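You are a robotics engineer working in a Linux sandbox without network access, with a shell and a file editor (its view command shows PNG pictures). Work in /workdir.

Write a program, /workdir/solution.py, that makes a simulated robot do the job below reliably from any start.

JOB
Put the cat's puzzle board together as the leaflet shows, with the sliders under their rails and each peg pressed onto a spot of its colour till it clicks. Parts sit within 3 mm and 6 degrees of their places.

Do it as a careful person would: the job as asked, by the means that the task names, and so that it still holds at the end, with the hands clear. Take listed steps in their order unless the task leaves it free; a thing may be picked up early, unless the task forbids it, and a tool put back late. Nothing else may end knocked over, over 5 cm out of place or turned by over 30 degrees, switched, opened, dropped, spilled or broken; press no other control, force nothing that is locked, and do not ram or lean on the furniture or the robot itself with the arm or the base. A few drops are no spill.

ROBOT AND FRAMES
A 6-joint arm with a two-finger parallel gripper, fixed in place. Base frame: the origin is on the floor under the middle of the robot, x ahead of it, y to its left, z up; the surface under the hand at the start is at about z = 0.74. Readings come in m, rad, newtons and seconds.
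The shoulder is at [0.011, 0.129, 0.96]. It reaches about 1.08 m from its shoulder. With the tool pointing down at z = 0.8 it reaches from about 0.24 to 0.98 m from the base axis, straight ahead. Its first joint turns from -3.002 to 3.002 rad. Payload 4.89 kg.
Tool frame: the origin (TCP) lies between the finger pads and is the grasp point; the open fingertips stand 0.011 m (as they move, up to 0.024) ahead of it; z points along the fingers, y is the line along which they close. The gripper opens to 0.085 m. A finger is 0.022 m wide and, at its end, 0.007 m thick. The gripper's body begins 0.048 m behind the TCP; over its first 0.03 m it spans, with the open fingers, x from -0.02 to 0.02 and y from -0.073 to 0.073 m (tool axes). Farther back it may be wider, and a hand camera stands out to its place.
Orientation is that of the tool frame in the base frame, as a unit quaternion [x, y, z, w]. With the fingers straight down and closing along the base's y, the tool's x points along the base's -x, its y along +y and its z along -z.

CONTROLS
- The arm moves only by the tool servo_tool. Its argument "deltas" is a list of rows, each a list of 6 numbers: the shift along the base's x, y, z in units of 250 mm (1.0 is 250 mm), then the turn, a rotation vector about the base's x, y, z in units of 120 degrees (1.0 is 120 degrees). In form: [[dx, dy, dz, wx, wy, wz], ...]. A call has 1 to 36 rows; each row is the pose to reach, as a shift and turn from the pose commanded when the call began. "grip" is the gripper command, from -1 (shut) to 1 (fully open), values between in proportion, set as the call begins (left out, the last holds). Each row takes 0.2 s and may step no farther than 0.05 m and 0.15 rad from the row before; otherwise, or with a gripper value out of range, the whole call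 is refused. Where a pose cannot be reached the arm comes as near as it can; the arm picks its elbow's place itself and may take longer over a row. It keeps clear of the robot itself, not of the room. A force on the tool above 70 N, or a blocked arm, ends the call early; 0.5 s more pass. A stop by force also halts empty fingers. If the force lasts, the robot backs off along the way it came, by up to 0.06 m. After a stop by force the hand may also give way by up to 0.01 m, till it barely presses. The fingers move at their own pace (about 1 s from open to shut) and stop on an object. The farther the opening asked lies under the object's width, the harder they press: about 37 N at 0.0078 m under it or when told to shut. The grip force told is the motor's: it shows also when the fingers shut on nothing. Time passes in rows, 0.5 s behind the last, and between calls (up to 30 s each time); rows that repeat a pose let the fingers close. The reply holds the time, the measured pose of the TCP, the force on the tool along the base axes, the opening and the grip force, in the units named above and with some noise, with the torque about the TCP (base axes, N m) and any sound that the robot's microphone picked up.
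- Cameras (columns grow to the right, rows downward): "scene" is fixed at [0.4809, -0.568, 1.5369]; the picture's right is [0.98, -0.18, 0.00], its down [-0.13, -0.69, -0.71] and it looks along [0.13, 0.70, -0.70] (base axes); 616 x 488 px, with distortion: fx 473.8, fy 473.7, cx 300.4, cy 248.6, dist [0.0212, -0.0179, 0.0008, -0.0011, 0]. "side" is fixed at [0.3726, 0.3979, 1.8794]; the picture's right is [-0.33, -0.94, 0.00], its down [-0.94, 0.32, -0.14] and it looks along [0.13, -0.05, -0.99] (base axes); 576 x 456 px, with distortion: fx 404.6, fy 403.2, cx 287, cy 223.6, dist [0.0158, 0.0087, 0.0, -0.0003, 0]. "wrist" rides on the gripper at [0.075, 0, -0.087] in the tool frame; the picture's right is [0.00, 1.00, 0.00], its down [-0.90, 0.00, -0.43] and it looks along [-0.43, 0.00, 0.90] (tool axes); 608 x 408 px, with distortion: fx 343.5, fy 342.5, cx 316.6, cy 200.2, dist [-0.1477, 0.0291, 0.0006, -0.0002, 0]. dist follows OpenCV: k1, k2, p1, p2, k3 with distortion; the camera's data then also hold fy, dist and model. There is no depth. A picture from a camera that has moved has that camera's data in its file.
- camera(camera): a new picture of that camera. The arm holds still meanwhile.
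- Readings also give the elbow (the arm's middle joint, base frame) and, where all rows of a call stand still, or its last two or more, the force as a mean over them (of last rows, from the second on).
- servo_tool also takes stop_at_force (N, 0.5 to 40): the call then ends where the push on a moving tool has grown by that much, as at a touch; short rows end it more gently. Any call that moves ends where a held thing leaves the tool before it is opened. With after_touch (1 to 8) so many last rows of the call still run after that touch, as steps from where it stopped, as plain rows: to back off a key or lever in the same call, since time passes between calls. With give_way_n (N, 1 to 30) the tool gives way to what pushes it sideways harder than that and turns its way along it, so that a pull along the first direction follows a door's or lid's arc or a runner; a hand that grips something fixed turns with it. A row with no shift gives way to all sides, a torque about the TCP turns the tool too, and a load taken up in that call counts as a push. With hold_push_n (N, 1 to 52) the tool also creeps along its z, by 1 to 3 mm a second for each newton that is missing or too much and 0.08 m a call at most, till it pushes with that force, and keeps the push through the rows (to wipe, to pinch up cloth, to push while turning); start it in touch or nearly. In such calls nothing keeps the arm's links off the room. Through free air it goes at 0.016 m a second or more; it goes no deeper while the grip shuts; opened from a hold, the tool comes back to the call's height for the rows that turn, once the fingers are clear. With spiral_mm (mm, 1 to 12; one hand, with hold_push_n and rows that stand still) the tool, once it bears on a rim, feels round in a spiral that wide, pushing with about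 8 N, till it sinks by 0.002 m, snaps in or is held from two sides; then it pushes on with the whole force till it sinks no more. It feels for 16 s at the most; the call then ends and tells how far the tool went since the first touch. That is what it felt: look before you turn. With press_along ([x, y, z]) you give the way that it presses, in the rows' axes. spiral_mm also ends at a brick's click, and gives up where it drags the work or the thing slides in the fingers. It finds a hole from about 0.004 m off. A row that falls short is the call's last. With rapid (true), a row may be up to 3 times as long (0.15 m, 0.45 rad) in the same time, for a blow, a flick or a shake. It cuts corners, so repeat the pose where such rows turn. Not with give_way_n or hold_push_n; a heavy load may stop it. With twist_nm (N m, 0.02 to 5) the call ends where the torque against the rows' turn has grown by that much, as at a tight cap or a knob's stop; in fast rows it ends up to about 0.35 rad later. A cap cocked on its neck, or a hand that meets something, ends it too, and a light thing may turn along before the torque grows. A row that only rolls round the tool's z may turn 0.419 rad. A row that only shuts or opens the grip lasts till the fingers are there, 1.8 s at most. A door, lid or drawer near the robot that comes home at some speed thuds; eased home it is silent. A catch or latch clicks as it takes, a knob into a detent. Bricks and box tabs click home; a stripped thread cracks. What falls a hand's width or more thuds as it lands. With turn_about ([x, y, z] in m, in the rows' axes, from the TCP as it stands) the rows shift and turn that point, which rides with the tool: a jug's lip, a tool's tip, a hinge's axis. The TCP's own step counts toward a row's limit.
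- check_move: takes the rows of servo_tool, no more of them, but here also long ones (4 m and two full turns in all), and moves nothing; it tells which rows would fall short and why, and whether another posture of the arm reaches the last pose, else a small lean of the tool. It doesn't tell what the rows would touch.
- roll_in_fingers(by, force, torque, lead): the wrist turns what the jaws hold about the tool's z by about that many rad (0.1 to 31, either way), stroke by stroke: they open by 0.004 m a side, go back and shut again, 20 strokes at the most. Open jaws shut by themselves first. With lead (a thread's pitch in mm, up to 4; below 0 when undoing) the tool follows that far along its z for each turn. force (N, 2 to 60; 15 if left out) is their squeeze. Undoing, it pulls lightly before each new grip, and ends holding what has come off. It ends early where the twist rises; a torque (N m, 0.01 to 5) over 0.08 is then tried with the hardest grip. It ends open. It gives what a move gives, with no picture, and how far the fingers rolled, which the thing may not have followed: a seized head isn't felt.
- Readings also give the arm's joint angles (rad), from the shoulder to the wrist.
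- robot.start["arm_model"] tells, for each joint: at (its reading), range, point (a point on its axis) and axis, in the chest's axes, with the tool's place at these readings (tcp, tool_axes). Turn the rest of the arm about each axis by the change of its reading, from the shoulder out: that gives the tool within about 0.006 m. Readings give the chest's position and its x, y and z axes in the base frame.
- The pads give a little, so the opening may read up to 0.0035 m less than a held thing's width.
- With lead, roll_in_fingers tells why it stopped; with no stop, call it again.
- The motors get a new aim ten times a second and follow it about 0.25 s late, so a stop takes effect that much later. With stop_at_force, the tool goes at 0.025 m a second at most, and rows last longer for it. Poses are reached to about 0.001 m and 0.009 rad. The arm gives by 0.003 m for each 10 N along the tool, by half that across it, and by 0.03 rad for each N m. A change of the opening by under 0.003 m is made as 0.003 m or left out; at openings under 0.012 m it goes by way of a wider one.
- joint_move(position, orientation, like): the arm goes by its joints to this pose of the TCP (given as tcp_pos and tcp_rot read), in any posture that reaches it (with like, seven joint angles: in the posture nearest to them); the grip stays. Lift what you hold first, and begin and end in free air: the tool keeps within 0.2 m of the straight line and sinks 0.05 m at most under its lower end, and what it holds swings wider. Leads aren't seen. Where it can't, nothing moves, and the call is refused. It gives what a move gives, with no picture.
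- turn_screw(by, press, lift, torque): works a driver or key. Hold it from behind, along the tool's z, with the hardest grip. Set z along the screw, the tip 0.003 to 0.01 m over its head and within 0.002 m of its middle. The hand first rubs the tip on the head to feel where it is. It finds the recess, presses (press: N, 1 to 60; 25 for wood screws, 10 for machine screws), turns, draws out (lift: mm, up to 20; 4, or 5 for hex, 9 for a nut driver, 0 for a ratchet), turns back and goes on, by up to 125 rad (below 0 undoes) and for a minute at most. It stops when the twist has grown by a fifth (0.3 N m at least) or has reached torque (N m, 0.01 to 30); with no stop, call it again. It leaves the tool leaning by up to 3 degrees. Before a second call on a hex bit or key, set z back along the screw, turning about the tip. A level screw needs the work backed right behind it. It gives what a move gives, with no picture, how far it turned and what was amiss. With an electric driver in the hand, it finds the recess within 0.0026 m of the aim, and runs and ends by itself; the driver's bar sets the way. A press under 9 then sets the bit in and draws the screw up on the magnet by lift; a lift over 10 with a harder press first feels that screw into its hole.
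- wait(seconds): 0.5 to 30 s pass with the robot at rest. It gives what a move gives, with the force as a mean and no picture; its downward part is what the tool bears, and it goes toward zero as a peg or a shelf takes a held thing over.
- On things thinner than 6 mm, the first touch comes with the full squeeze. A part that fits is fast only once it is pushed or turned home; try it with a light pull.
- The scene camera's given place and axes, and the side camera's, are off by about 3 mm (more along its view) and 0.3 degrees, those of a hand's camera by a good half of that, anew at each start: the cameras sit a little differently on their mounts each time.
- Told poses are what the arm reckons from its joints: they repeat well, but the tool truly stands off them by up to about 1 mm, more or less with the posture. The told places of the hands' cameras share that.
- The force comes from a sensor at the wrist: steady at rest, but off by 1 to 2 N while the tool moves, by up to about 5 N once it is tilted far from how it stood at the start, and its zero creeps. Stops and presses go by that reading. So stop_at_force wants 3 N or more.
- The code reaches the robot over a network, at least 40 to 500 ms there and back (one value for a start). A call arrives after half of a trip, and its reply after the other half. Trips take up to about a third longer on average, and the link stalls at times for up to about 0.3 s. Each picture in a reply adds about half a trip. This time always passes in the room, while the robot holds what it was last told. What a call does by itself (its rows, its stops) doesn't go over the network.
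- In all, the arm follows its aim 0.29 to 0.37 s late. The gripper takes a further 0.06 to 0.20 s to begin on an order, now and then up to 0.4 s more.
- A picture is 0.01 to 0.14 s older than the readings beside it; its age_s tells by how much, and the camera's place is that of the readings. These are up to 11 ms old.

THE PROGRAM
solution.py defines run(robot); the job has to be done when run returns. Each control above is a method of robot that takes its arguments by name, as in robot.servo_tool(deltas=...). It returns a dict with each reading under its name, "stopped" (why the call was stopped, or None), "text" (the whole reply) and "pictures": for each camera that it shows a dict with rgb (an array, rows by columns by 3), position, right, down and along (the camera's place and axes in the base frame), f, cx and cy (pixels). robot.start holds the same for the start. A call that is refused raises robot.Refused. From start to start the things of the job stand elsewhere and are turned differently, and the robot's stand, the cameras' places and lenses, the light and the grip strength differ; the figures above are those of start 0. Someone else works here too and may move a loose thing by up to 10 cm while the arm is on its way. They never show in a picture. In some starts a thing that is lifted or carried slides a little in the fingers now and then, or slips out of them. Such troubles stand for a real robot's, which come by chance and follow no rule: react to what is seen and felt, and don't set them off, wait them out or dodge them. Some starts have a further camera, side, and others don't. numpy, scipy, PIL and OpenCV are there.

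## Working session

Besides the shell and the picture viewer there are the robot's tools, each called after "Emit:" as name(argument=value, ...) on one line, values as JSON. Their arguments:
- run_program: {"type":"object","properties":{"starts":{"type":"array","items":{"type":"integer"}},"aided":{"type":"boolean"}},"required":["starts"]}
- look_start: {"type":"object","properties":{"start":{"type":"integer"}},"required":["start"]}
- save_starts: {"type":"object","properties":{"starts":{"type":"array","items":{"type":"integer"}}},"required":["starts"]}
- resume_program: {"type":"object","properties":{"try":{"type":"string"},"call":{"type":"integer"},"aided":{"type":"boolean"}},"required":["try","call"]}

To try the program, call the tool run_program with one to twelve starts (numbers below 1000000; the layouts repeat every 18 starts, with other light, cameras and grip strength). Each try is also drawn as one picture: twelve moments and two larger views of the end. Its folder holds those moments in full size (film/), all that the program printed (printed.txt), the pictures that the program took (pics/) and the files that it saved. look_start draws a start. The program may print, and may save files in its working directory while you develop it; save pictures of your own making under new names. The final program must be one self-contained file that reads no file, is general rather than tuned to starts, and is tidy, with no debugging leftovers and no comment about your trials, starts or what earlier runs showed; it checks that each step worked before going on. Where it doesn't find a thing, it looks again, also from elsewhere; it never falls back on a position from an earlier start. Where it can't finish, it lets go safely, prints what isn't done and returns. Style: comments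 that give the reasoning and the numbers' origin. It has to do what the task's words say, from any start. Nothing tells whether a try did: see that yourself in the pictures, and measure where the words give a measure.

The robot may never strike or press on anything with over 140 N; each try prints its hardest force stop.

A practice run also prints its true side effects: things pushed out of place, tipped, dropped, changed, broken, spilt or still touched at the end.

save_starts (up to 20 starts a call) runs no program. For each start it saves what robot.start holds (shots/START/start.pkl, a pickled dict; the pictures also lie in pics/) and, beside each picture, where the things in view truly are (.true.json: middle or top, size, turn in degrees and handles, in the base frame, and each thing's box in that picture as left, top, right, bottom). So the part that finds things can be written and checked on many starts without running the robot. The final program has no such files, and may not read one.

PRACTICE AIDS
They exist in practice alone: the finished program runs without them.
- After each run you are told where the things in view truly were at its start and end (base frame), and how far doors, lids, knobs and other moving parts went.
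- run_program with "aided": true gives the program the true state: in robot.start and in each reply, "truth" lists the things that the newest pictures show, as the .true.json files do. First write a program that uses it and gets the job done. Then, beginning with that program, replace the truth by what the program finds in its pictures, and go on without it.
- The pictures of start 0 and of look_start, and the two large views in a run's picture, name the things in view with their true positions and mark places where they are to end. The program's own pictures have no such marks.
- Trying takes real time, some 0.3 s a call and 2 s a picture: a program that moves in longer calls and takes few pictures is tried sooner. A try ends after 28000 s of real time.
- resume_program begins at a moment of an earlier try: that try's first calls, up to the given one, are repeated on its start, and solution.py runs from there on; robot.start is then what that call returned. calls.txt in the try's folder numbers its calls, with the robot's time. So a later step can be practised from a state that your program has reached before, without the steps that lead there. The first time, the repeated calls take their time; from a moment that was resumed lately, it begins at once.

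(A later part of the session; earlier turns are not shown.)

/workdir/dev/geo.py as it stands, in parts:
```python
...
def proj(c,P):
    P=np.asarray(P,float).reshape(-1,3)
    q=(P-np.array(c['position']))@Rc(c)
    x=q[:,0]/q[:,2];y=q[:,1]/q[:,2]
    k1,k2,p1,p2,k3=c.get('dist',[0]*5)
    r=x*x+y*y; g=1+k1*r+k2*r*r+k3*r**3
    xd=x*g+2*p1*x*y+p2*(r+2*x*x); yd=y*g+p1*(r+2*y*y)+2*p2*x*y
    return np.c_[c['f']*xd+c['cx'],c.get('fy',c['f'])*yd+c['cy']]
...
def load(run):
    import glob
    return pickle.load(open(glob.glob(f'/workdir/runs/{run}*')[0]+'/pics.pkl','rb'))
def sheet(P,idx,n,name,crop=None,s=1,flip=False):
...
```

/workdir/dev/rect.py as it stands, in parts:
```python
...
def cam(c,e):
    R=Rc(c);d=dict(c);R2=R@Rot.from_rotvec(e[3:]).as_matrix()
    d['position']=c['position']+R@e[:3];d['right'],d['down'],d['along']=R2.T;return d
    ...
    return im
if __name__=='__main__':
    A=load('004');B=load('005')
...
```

View /workdir/dev/v/p.png

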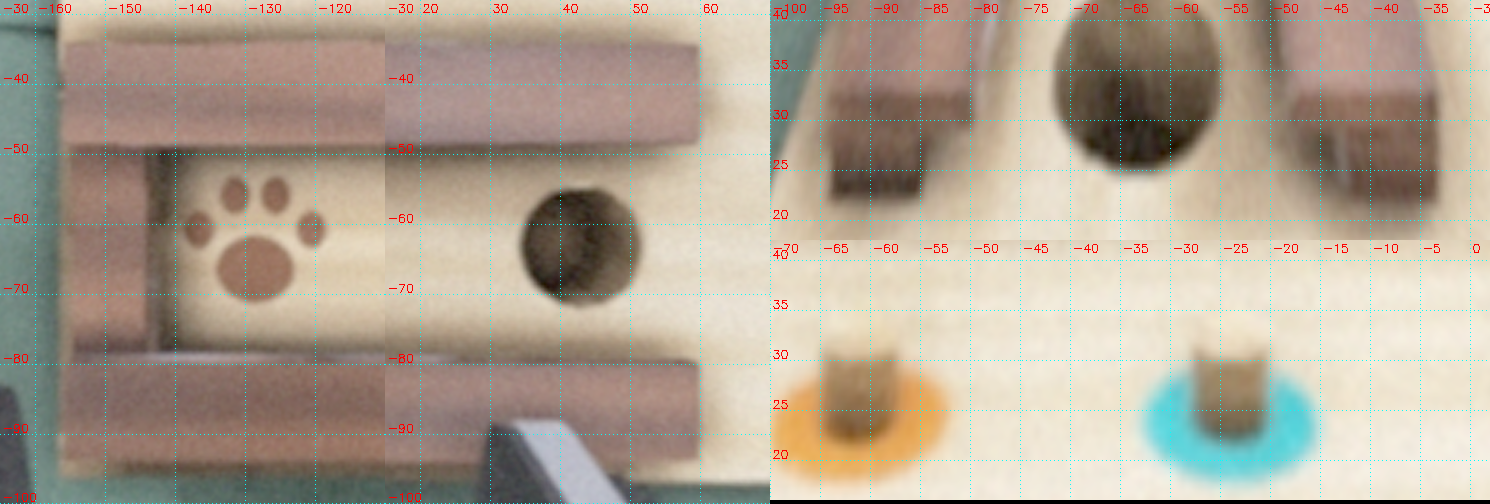

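```bash
cd /workdir
mkdir -p dev/src; cat > dev/src/a_geometry.py <<'E'
import cv2
import numpy as np
from scipy.ndimage import map_coordinates
from scipy.optimize import least_squares
from scipy.spatial import ConvexHull
from scipy.spatial.transform import Rotation

MM = 0.001
DEG = np.pi / 180
EX, EY, EZ = np.eye(3)
TABLE = 0.74  # height of the table top, given with the task


class Trouble(Exception):
    """A step did not work out; the caller looks again and decides anew."""


# ---------------------------------------------------------------- poses

def unit(v):
    v = np.asarray(v, float)
    return v / np.maximum(np.linalg.norm(v, axis=-1, keepdims=True), 1e-12)


def turn(vector):
    return Rotation.from_rotvec(vector).as_matrix()


def pose(place=(0, 0, 0), axes=np.eye(3)):
    T = np.eye(4)
    T[:3, :3], T[:3, 3] = axes, place
    return T


def inverse(T):
    return pose(-T[:3, :3].T @ T[:3, 3], T[:3, :3].T)


def apply(T, points):
    """Points through one pose, or through each of a stack of poses."""
    if np.ndim(points) == 1:
        return T[..., :3, :3] @ points + T[..., :3, 3]
    return points @ np.swapaxes(T[..., :3, :3], -1, -2) + T[..., None, :3, 3]


def shifted(T, by):
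    T = T.copy()
    T[..., :3, 3] += by
    return T


def turned(T, vector, about):
    R = turn(vector)
    return pose(about - R @ about, R) @ T


def turn_between(A, B):
    """Rotation vector, in base axes, that takes pose A's axes to pose B's."""
    return Rotation.from_matrix(B[:3, :3] @ A[:3, :3].T).as_rotvec()


def swing_to(a, b):
    """Rotation vector of the shortest turn from direction a to direction b."""
    axis = np.cross(a, b)
    if np.linalg.norm(axis) < 1e-9:
        axis = np.cross(a, EX if abs(a[0]) < 0.9 else EY)
    return unit(axis) * np.arccos(np.clip(a @ b, -1, 1))


def blend(A, B, share):
    return pose(A[:3, 3] + share * (B[:3, 3] - A[:3, 3]), turn(share * turn_between(A, B)) @ A[:3, :3])


def heading(angle):
    return np.array([np.cos(angle), np.sin(angle), 0.0])
E
cat > dev/src/b_shapes.py <<'E'


# ---------------------------------------------------------------- shapes
# All sizes are in mm and were measured in close-ups by the hand camera. A shape is a union of
# convex pieces, each given by its corners; a part's origin is the middle of its foot, z is up.

def lathe(*profile, sides=32):
    """Round piece from (radius, height) pairs."""
    a = np.arange(sides) * 2 * np.pi / sides
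    return np.vstack([np.c_[r * np.cos(a), r * np.sin(a), np.full(sides, z)] for r, z in profile]) * MM


def block(xs, ys, zs):
    return np.array([(x, y, z) for x in xs for y in ys for z in zs], float) * MM


def skin(pieces, gap):
    """Points on the faces of convex pieces, about `gap` apart."""
    points = []
    for piece in pieces:
        for a, b, c in piece[ConvexHull(piece).simplices]:
            n = int(max(np.linalg.norm(b - a), np.linalg.norm(c - a), np.linalg.norm(c - b)) / gap * 1.5) + 1
            i, j = np.triu_indices(n + 1)
            points.append(a + np.outer(i / n, b - a) + np.outer((n - j) / n, c - a))
    points = np.vstack(points)
    return points[np.unique(np.round(points / gap), axis=0, return_index=True)[1]]
E
cd dev; cat > shapes_fit.py <<'E'
from geo import *
for f in ('a_geometry','b_shapes'): exec(open(f'src/{f}.py').read())
from rect import cam,e
np.set_printoptions(precision=2,suppress=True,linewidth=200)
P=[cam(c,e[3:]) for c in load('005')[:23]]
def outline(c,pieces,T):
    pts=[apply(T,p) for p in pieces];uv=[proj(c,p) for p in pts];out=[]
    hs=[cv2.convexHull(u.astype(np.float32),returnPoints=False)[:,0] for u in uv]
    for k,(p,u,h) in enumerate(zip(pts,uv,hs)):
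        for i,j in zip(h,np.roll(h,-1)):
            d=u[j]-u[i];L=np.linalg.norm(d);n=max(1,int(L/2))
            if L<.3: continue
            for t in (np.arange(n)+.5)/n:
                q=u[i]+t*d
                if all(cv2.pointPolygonTest(uv[m][hs[m]].astype(np.float32),(float(q[0]),float(q[1])),True)<-1 for m in range(len(pts)) if m!=k): out.append((k,i,j,t,d[1]/L,-d[0]/L,min(L/n,2)/2))
    return np.array(out)
def pts3(pieces,T,o): 
    off=np.cumsum([0]+[len(p) for p in pieces]);A=np.vstack(pieces);k=off[o[:,0].astype(int)]
    return apply(T,A[k+o[:,1].astype(int)]*(1-o[:,3:4])+A[k+o[:,2].astype(int)]*o[:,3:4])
def meas(c,uv,n,L):
    im=cv2.GaussianBlur(c['rgb'].astype(np.float32),(0,0),.7);t=np.arange(-L-2,L+2.01,.25);q=(uv[:,None]+n[:,None]*t[None,:,None])
    v=np.stack([map_coordinates(im[...,k],[q[...,1],q[...,0]],order=1) for k in range(3)],-1)
    v=np.concatenate([v.mean(-1,keepdims=True)*.5,v-v.mean(-1,keepdims=True)],-1)
    g=np.linalg.norm(v[:,4:]-v[:,:-4],axis=-1)[:,6:-6];tt=t[8:-8];i=g.argmax(1)
    return uv+n*tt[i][:,None],g.max(1)>4
def fit(name,mk,par,idx,p0,free,tilt=0):
    keys=list(par);x=np.r_[list(par.values()),p0,tilt]
    def un(x):
        p=dict(zip(keys,x));q=x[len(keys):];pieces=mk(p);R=turn(EZ*q[2]*DEG)@turn(EY*q[3]*DEG*(tilt>0))
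        return pieces,pose([q[0]*MM,q[1]*MM,TABLE-min((a@R.T)[:,2].min() for a in pieces)],R)
    for L in (7,5,3,2,2):
        pieces,T=un(x);M=[]
        for i in idx:
            o=outline(P[i],pieces,T);M.append((o,*meas(P[i],proj(P[i],pts3(pieces,T,o)),o[:,4:6],L)))
        x0=np.r_[list(par.values())]
        def res(x):
            pieces,T=un(x)
            return np.concatenate([(((proj(P[i],pts3(pieces,T,o))-m)*o[:,4:6]).sum(1)*o[:,6]**.5)[ok] for i,(o,m,ok) in zip(idx,M)]+[(x[:len(keys)]-x0)*(.3 if L<4 else 5),(x[-2:]-[p0[2],tilt])*.05])
        r=least_squares(res,x,loss='cauchy',f_scale=L/4,max_nfev=10);x=r.x
    print(name,{k:round(float(v),2) for k,v in zip(keys,x)},x[len(keys):],np.median(abs(r.fun)).round(2))
    pieces,T=un(x)
    for i in idx:
        im=cv2.resize(P[i]['rgb'][110:290,227:407,::-1],None,fx=2,fy=2,interpolation=cv2.INTER_CUBIC)
        for u in proj(P[i],pts3(pieces,T,outline(P[i],pieces,T)))[::2]:
            a=((u-[227,110]+.5)*2-.5).round().astype(int)
            if 0<=a.min() and a.max()<360: im[a[1],a[0]]=(0,0,255)
        ims.append(im[::-1,::-1])
ims=[]
def upright(p):
    horn=lambda s: np.array([(x,s*y,z) for x in(-p['t'],p['t']) for y,z in [(p['n'],p['nz']),(p['n'],p['h']-p['ci']),(p['ti'],p['h']),(p['to'],p['h']),(p['w'],p['h']-p['co']),(p['w'],p['nz'])]])*MM
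    return [block((-p['t'],p['t']),(-p['w'],p['w']),(0,p['nz'])),horn(1),horn(-1)]
fit('upright',upright,dict(t=7,w=22,h=85,n=4,nz=70,ci=4,ti=7,to=16,co=8),[0,1,2],[681,526,-60],0)
def drum(p):
    return [lathe((p['r2'],-p['l']),(p['r'],-p['l2']),(p['r'],p['l2']),(p['r2'],p['l']),sides=6)[:,[2,0,1]],lathe((p['a'],-p['al']),(p['a'],p['al']),sides=12)[:,[2,0,1]]]
fit('drum',drum,dict(r=22,r2=18,l=33,l2=31,a=3,al=39.5),[3,4,5],[600,543,-66],0)
fit('cup',lambda p:[lathe((p['r0'],0),(p['r1'],2),(p['r'],p['h']))],dict(r0=22,r1=23,r=23,h=36),[6,7],[589,363,0],0)
peg=lambda p:[lathe((p['r'],0),(p['r1'],12),(p['r2'],p['h']-5),(p['r3'],p['h']-2),(p['r4'],p['h']),sides=24)]
fit('teal',peg,dict(r=11,r1=10.7,r2=7.5,r3=6,r4=3,h=34),[8,9,10,11],[523,395,-88],0,100)
fit('pin',lambda p:[lathe((p['r0'],0),(p['r'],1.5),(p['r'],p['h']-1.5),(p['r1'],p['h']))],dict(r0=8,r=9,r1=8,h=42),[12,13],[561,211,0],0)
fit('cover',lambda p:[lathe((p['r'],p['z0']),(p['r'],p['z1'])),lathe((p['k'],5),(p['k'],p['h']-3),(p['k1'],p['h'])),lathe((19,0),(19,5))],dict(r=25,z0=5,z1=9,k=9,k1=7,h=30),[14,15],[556,115,0],0)
fit('slider',lambda p:[np.array([(sx*x,sy*y,z) for sx in(1,-1) for sy in(1,-1) for z in(0,p['t']) for x,y in[(p['l'],p['w']-p['c']),(p['l']-p['c'],p['w'])]])*MM,lathe((p['k'],5),(p['k'],p['h']-3),(p['k1'],p['h']))],dict(l=25,w=20,t=6,c=4,k=9,k1=7,h=26),[16,17,18],[592,-73,6],0)
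fit('orange',peg,dict(r=11,r1=10.7,r2=7.5,r3=6,r4=3,h=58),[19,20,21,22],[635,63,14],0,94)
cv2.imwrite('v/p.png',np.vstack([np.hstack([ims[i] for i in r]) for r in ((0,1,4,5,9),(10,15,18,19,21))]))
E
python3 shapes_fit.py
```

```text
upright {'t': 6.88, 'w': 21.69, 'h': 85.66, 'n': 5.1, 'nz': 70.28, 'ci': 6.1, 'ti': 8.18, 'to': 15.09, 'co': 10.03} [681.34 524.74 -60.16   0.  ] 0.25
drum {'r': 21.96, 'r2': 19.18, 'l': 32.87, 'l2': 31.34, 'a': 3.43, 'al': 39.2} [600.37 542.1  -65.92   0.  ] 0.22
cup {'r0': 21.66, 'r1': 23.32, 'r': 23.02, 'h': 35.91} [590.   362.02   2.74   0.  ] 0.25
teal {'r': 10.96, 'r1': 10.97, 'r2': 7.96, 'r3': 6.06, 'r4': 3.01, 'h': 33.95} [521.81 390.28 -82.72 100.09] 0.25
pin {'r0': 8.44, 'r': 8.97, 'r1': 7.17, 'h': 42.3} [562.08 209.96  11.74   0.  ] 0.35
cover {'r': 25.25, 'z0': 9.46, 'z1': 9.56, 'k': 9.79, 'k1': 7.22, 'h': 29.65} [556.56 114.51   2.98   0.  ] 0.24
slider {'l': 25.13, 'w': 20.08, 't': 5.27, 'c': 4.24, 'k': 9.77, 'k1': 7.64, 'h': 25.02} [592.45 -73.51   6.02   0.  ] 0.25
orange {'r': 10.87, 'r1': 11.06, 'r2': 8.05, 'r3': 6.24, 'r4': 3.23, 'h': 58.04} [638.29  63.7   13.88  94.19] 0.25
```

View /workdir/dev/v/p.png

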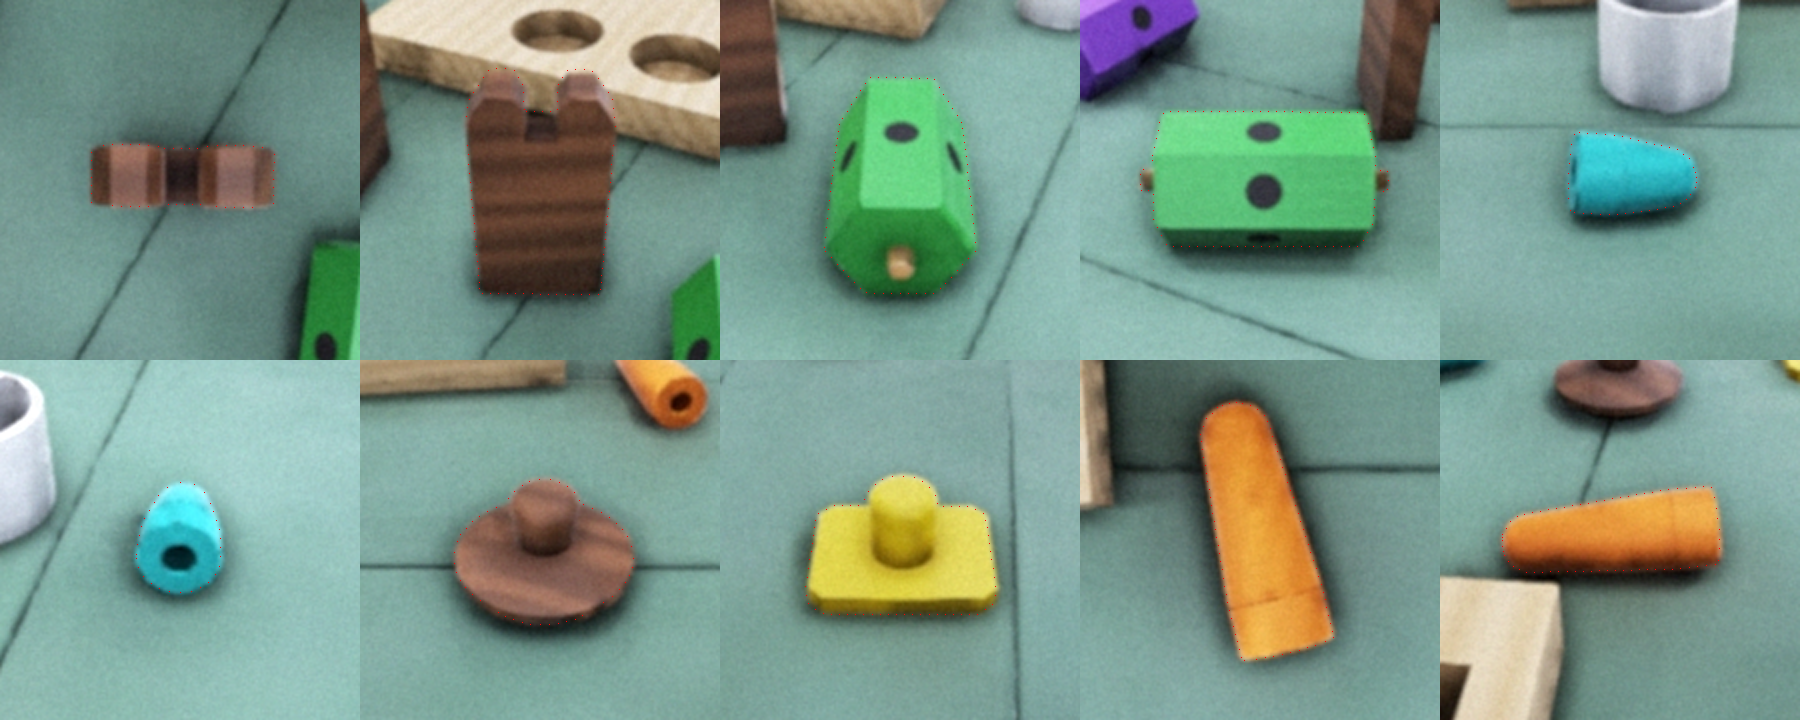

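```bash
cd /workdir/dev
cat > colours.py <<'E'
from geo import *
import glob
import matplotlib; matplotlib.use('Agg'); import matplotlib.pyplot as plt
E
python3 -c "import matplotlib" ; cat > colours.py <<'E'
from geo import *
import glob
np.set_printoptions(precision=2,suppress=True,linewidth=200)
def feat(rgb):
    l=np.log(cv2.GaussianBlur(rgb.astype(np.float32),(0,0),.8)+6)
    return np.dstack([l[...,0]-l[...,1],l[...,2]-l[...,1],l.mean(2)])
def ref(f):
    v=f[::4,::4].reshape(-1,3);m=np.array([-.35,-.15])
    for r in (.25,.15,.1,.08):
        k=np.linalg.norm(v[:,:2]-m,axis=1)<r;m=np.median(v[k,:2],0)
    return np.median(v[k],0)
if __name__=='__main__':
  pan=[np.zeros((700,900,3),np.float32) for _ in range(2)];cnt=[np.zeros((700,900)) for _ in range(2)]
  for d in sorted(glob.glob('../runs/006*'))+['../runs/005_start0']:
    P=pickle.load(open(d+'/pics.pkl','rb'));rs=[]
    for c in P:
        f=feat(c['rgb']);r=ref(f);rs.append(r)
        if c['cam']!='wrist': continue
        f=f-r;k=(np.abs(cv2.GaussianBlur(f,(0,0),2)-f).max(2)<.04);v=f[k];col=c['rgb'][k][:,::-1]
        for j,(a,b) in enumerate([(v[:,0]*200+400,350-v[:,1]*170),(v[:,0]*200+400,200-v[:,2]*200)]):
            a=a.astype(int).clip(0,899);b=b.astype(int).clip(0,699);np.add.at(pan[j],(b,a),col);np.add.at(cnt[j],(b,a),1)
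    rs=np.array(rs);print(d[8:],rs[0],rs[2],'wrist',rs[3:].mean(0),rs[3:].std(0))
  out=[]
  for p,n in zip(pan,cnt):
    im=np.where(n[...,None]>1,p/np.maximum(n,1)[...,None],255).astype(np.uint8)
    for x in np.arange(-2,2.5,.5): im[::3,int(x*200+400)]=128;cv2.putText(im,str(x),(int(x*200+400),12),0,.4,(0,0,0))
    out.append(im)
  for y in np.arange(-2,2.1,.5): out[0][int(350-y*170),::3]=128;cv2.putText(out[0],str(y),(0,int(350-y*170)),0,.4,(0,0,0))
  for y in np.arange(-2,1,.5): out[1][int(200-y*200),::3]=128;cv2.putText(out[1],str(y),(0,int(200-y*200)),0,.4,(0,0,0))
  cv2.imwrite('v/p.png',np.hstack(out))
E
python3 colours.py
```

```text
006_start10 [-0.27 -0.12  4.65] [-0.27 -0.15  4.69] wrist [-0.22 -0.14  4.82] [0.   0.   0.05]
006_start12 [-0.16 -0.25  4.65] [-0.17 -0.24  4.69] wrist [-0.18 -0.23  4.98] [0.   0.   0.05]
006_start13 [-0.24 -0.21  4.58] [-0.23 -0.22  4.55] wrist [-0.2  -0.21  4.79] [0.   0.   0.04]
006_start14 [-0.26 -0.13  4.92] [-0.24 -0.18  4.81] wrist [-0.25 -0.11  5.02] [0.   0.01 0.06]
006_start16 [-0.25 -0.16  4.62] [-0.23 -0.16  4.79] wrist [-0.21 -0.14  4.8 ] [0.   0.   0.06]
006_start17 [-0.29 -0.08  4.69] [-0.32 -0.05  4.72] wrist [-0.27 -0.08  4.76] [0.   0.   0.05]
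006_start2 [-0.27 -0.11  4.64] [-0.21 -0.16  4.63] wrist [-0.25 -0.09  4.84] [0.   0.   0.04]
006_start4 [-0.17 -0.21  4.73] [-0.24 -0.18  4.58] wrist [-0.21 -0.18  4.74] [0.   0.   0.06]
006_start5 [-0.26 -0.13  4.91] [-0.25 -0.15  4.81] wrist [-0.23 -0.13  4.95] [0.   0.   0.05]
006_start6 [-0.25 -0.14  4.82] [-0.22 -0.15  4.82] wrist [-0.2  -0.11  5.02] [0.   0.01 0.04]
006_start7 [-0.19 -0.18  4.86] [-0.13 -0.21  4.9 ] wrist [-0.2  -0.15  5.01] [0.   0.   0.06]
006_start9 [-0.17 -0.2   4.79] [-0.19 -0.19  4.76] wrist [-0.2  -0.16  4.93] [0.   0.   0.06]
005_start0 [-0.27 -0.05  4.99] [-0.25 -0.05  5.12] wrist [-0.25 -0.05  5.09] [0.01 0.02 0.07]Traceback (most recent call last):
  File "<string>", line 1, in <module>
    import matplotlib
ModuleNotFoundError: No module named 'matplotlib'
```

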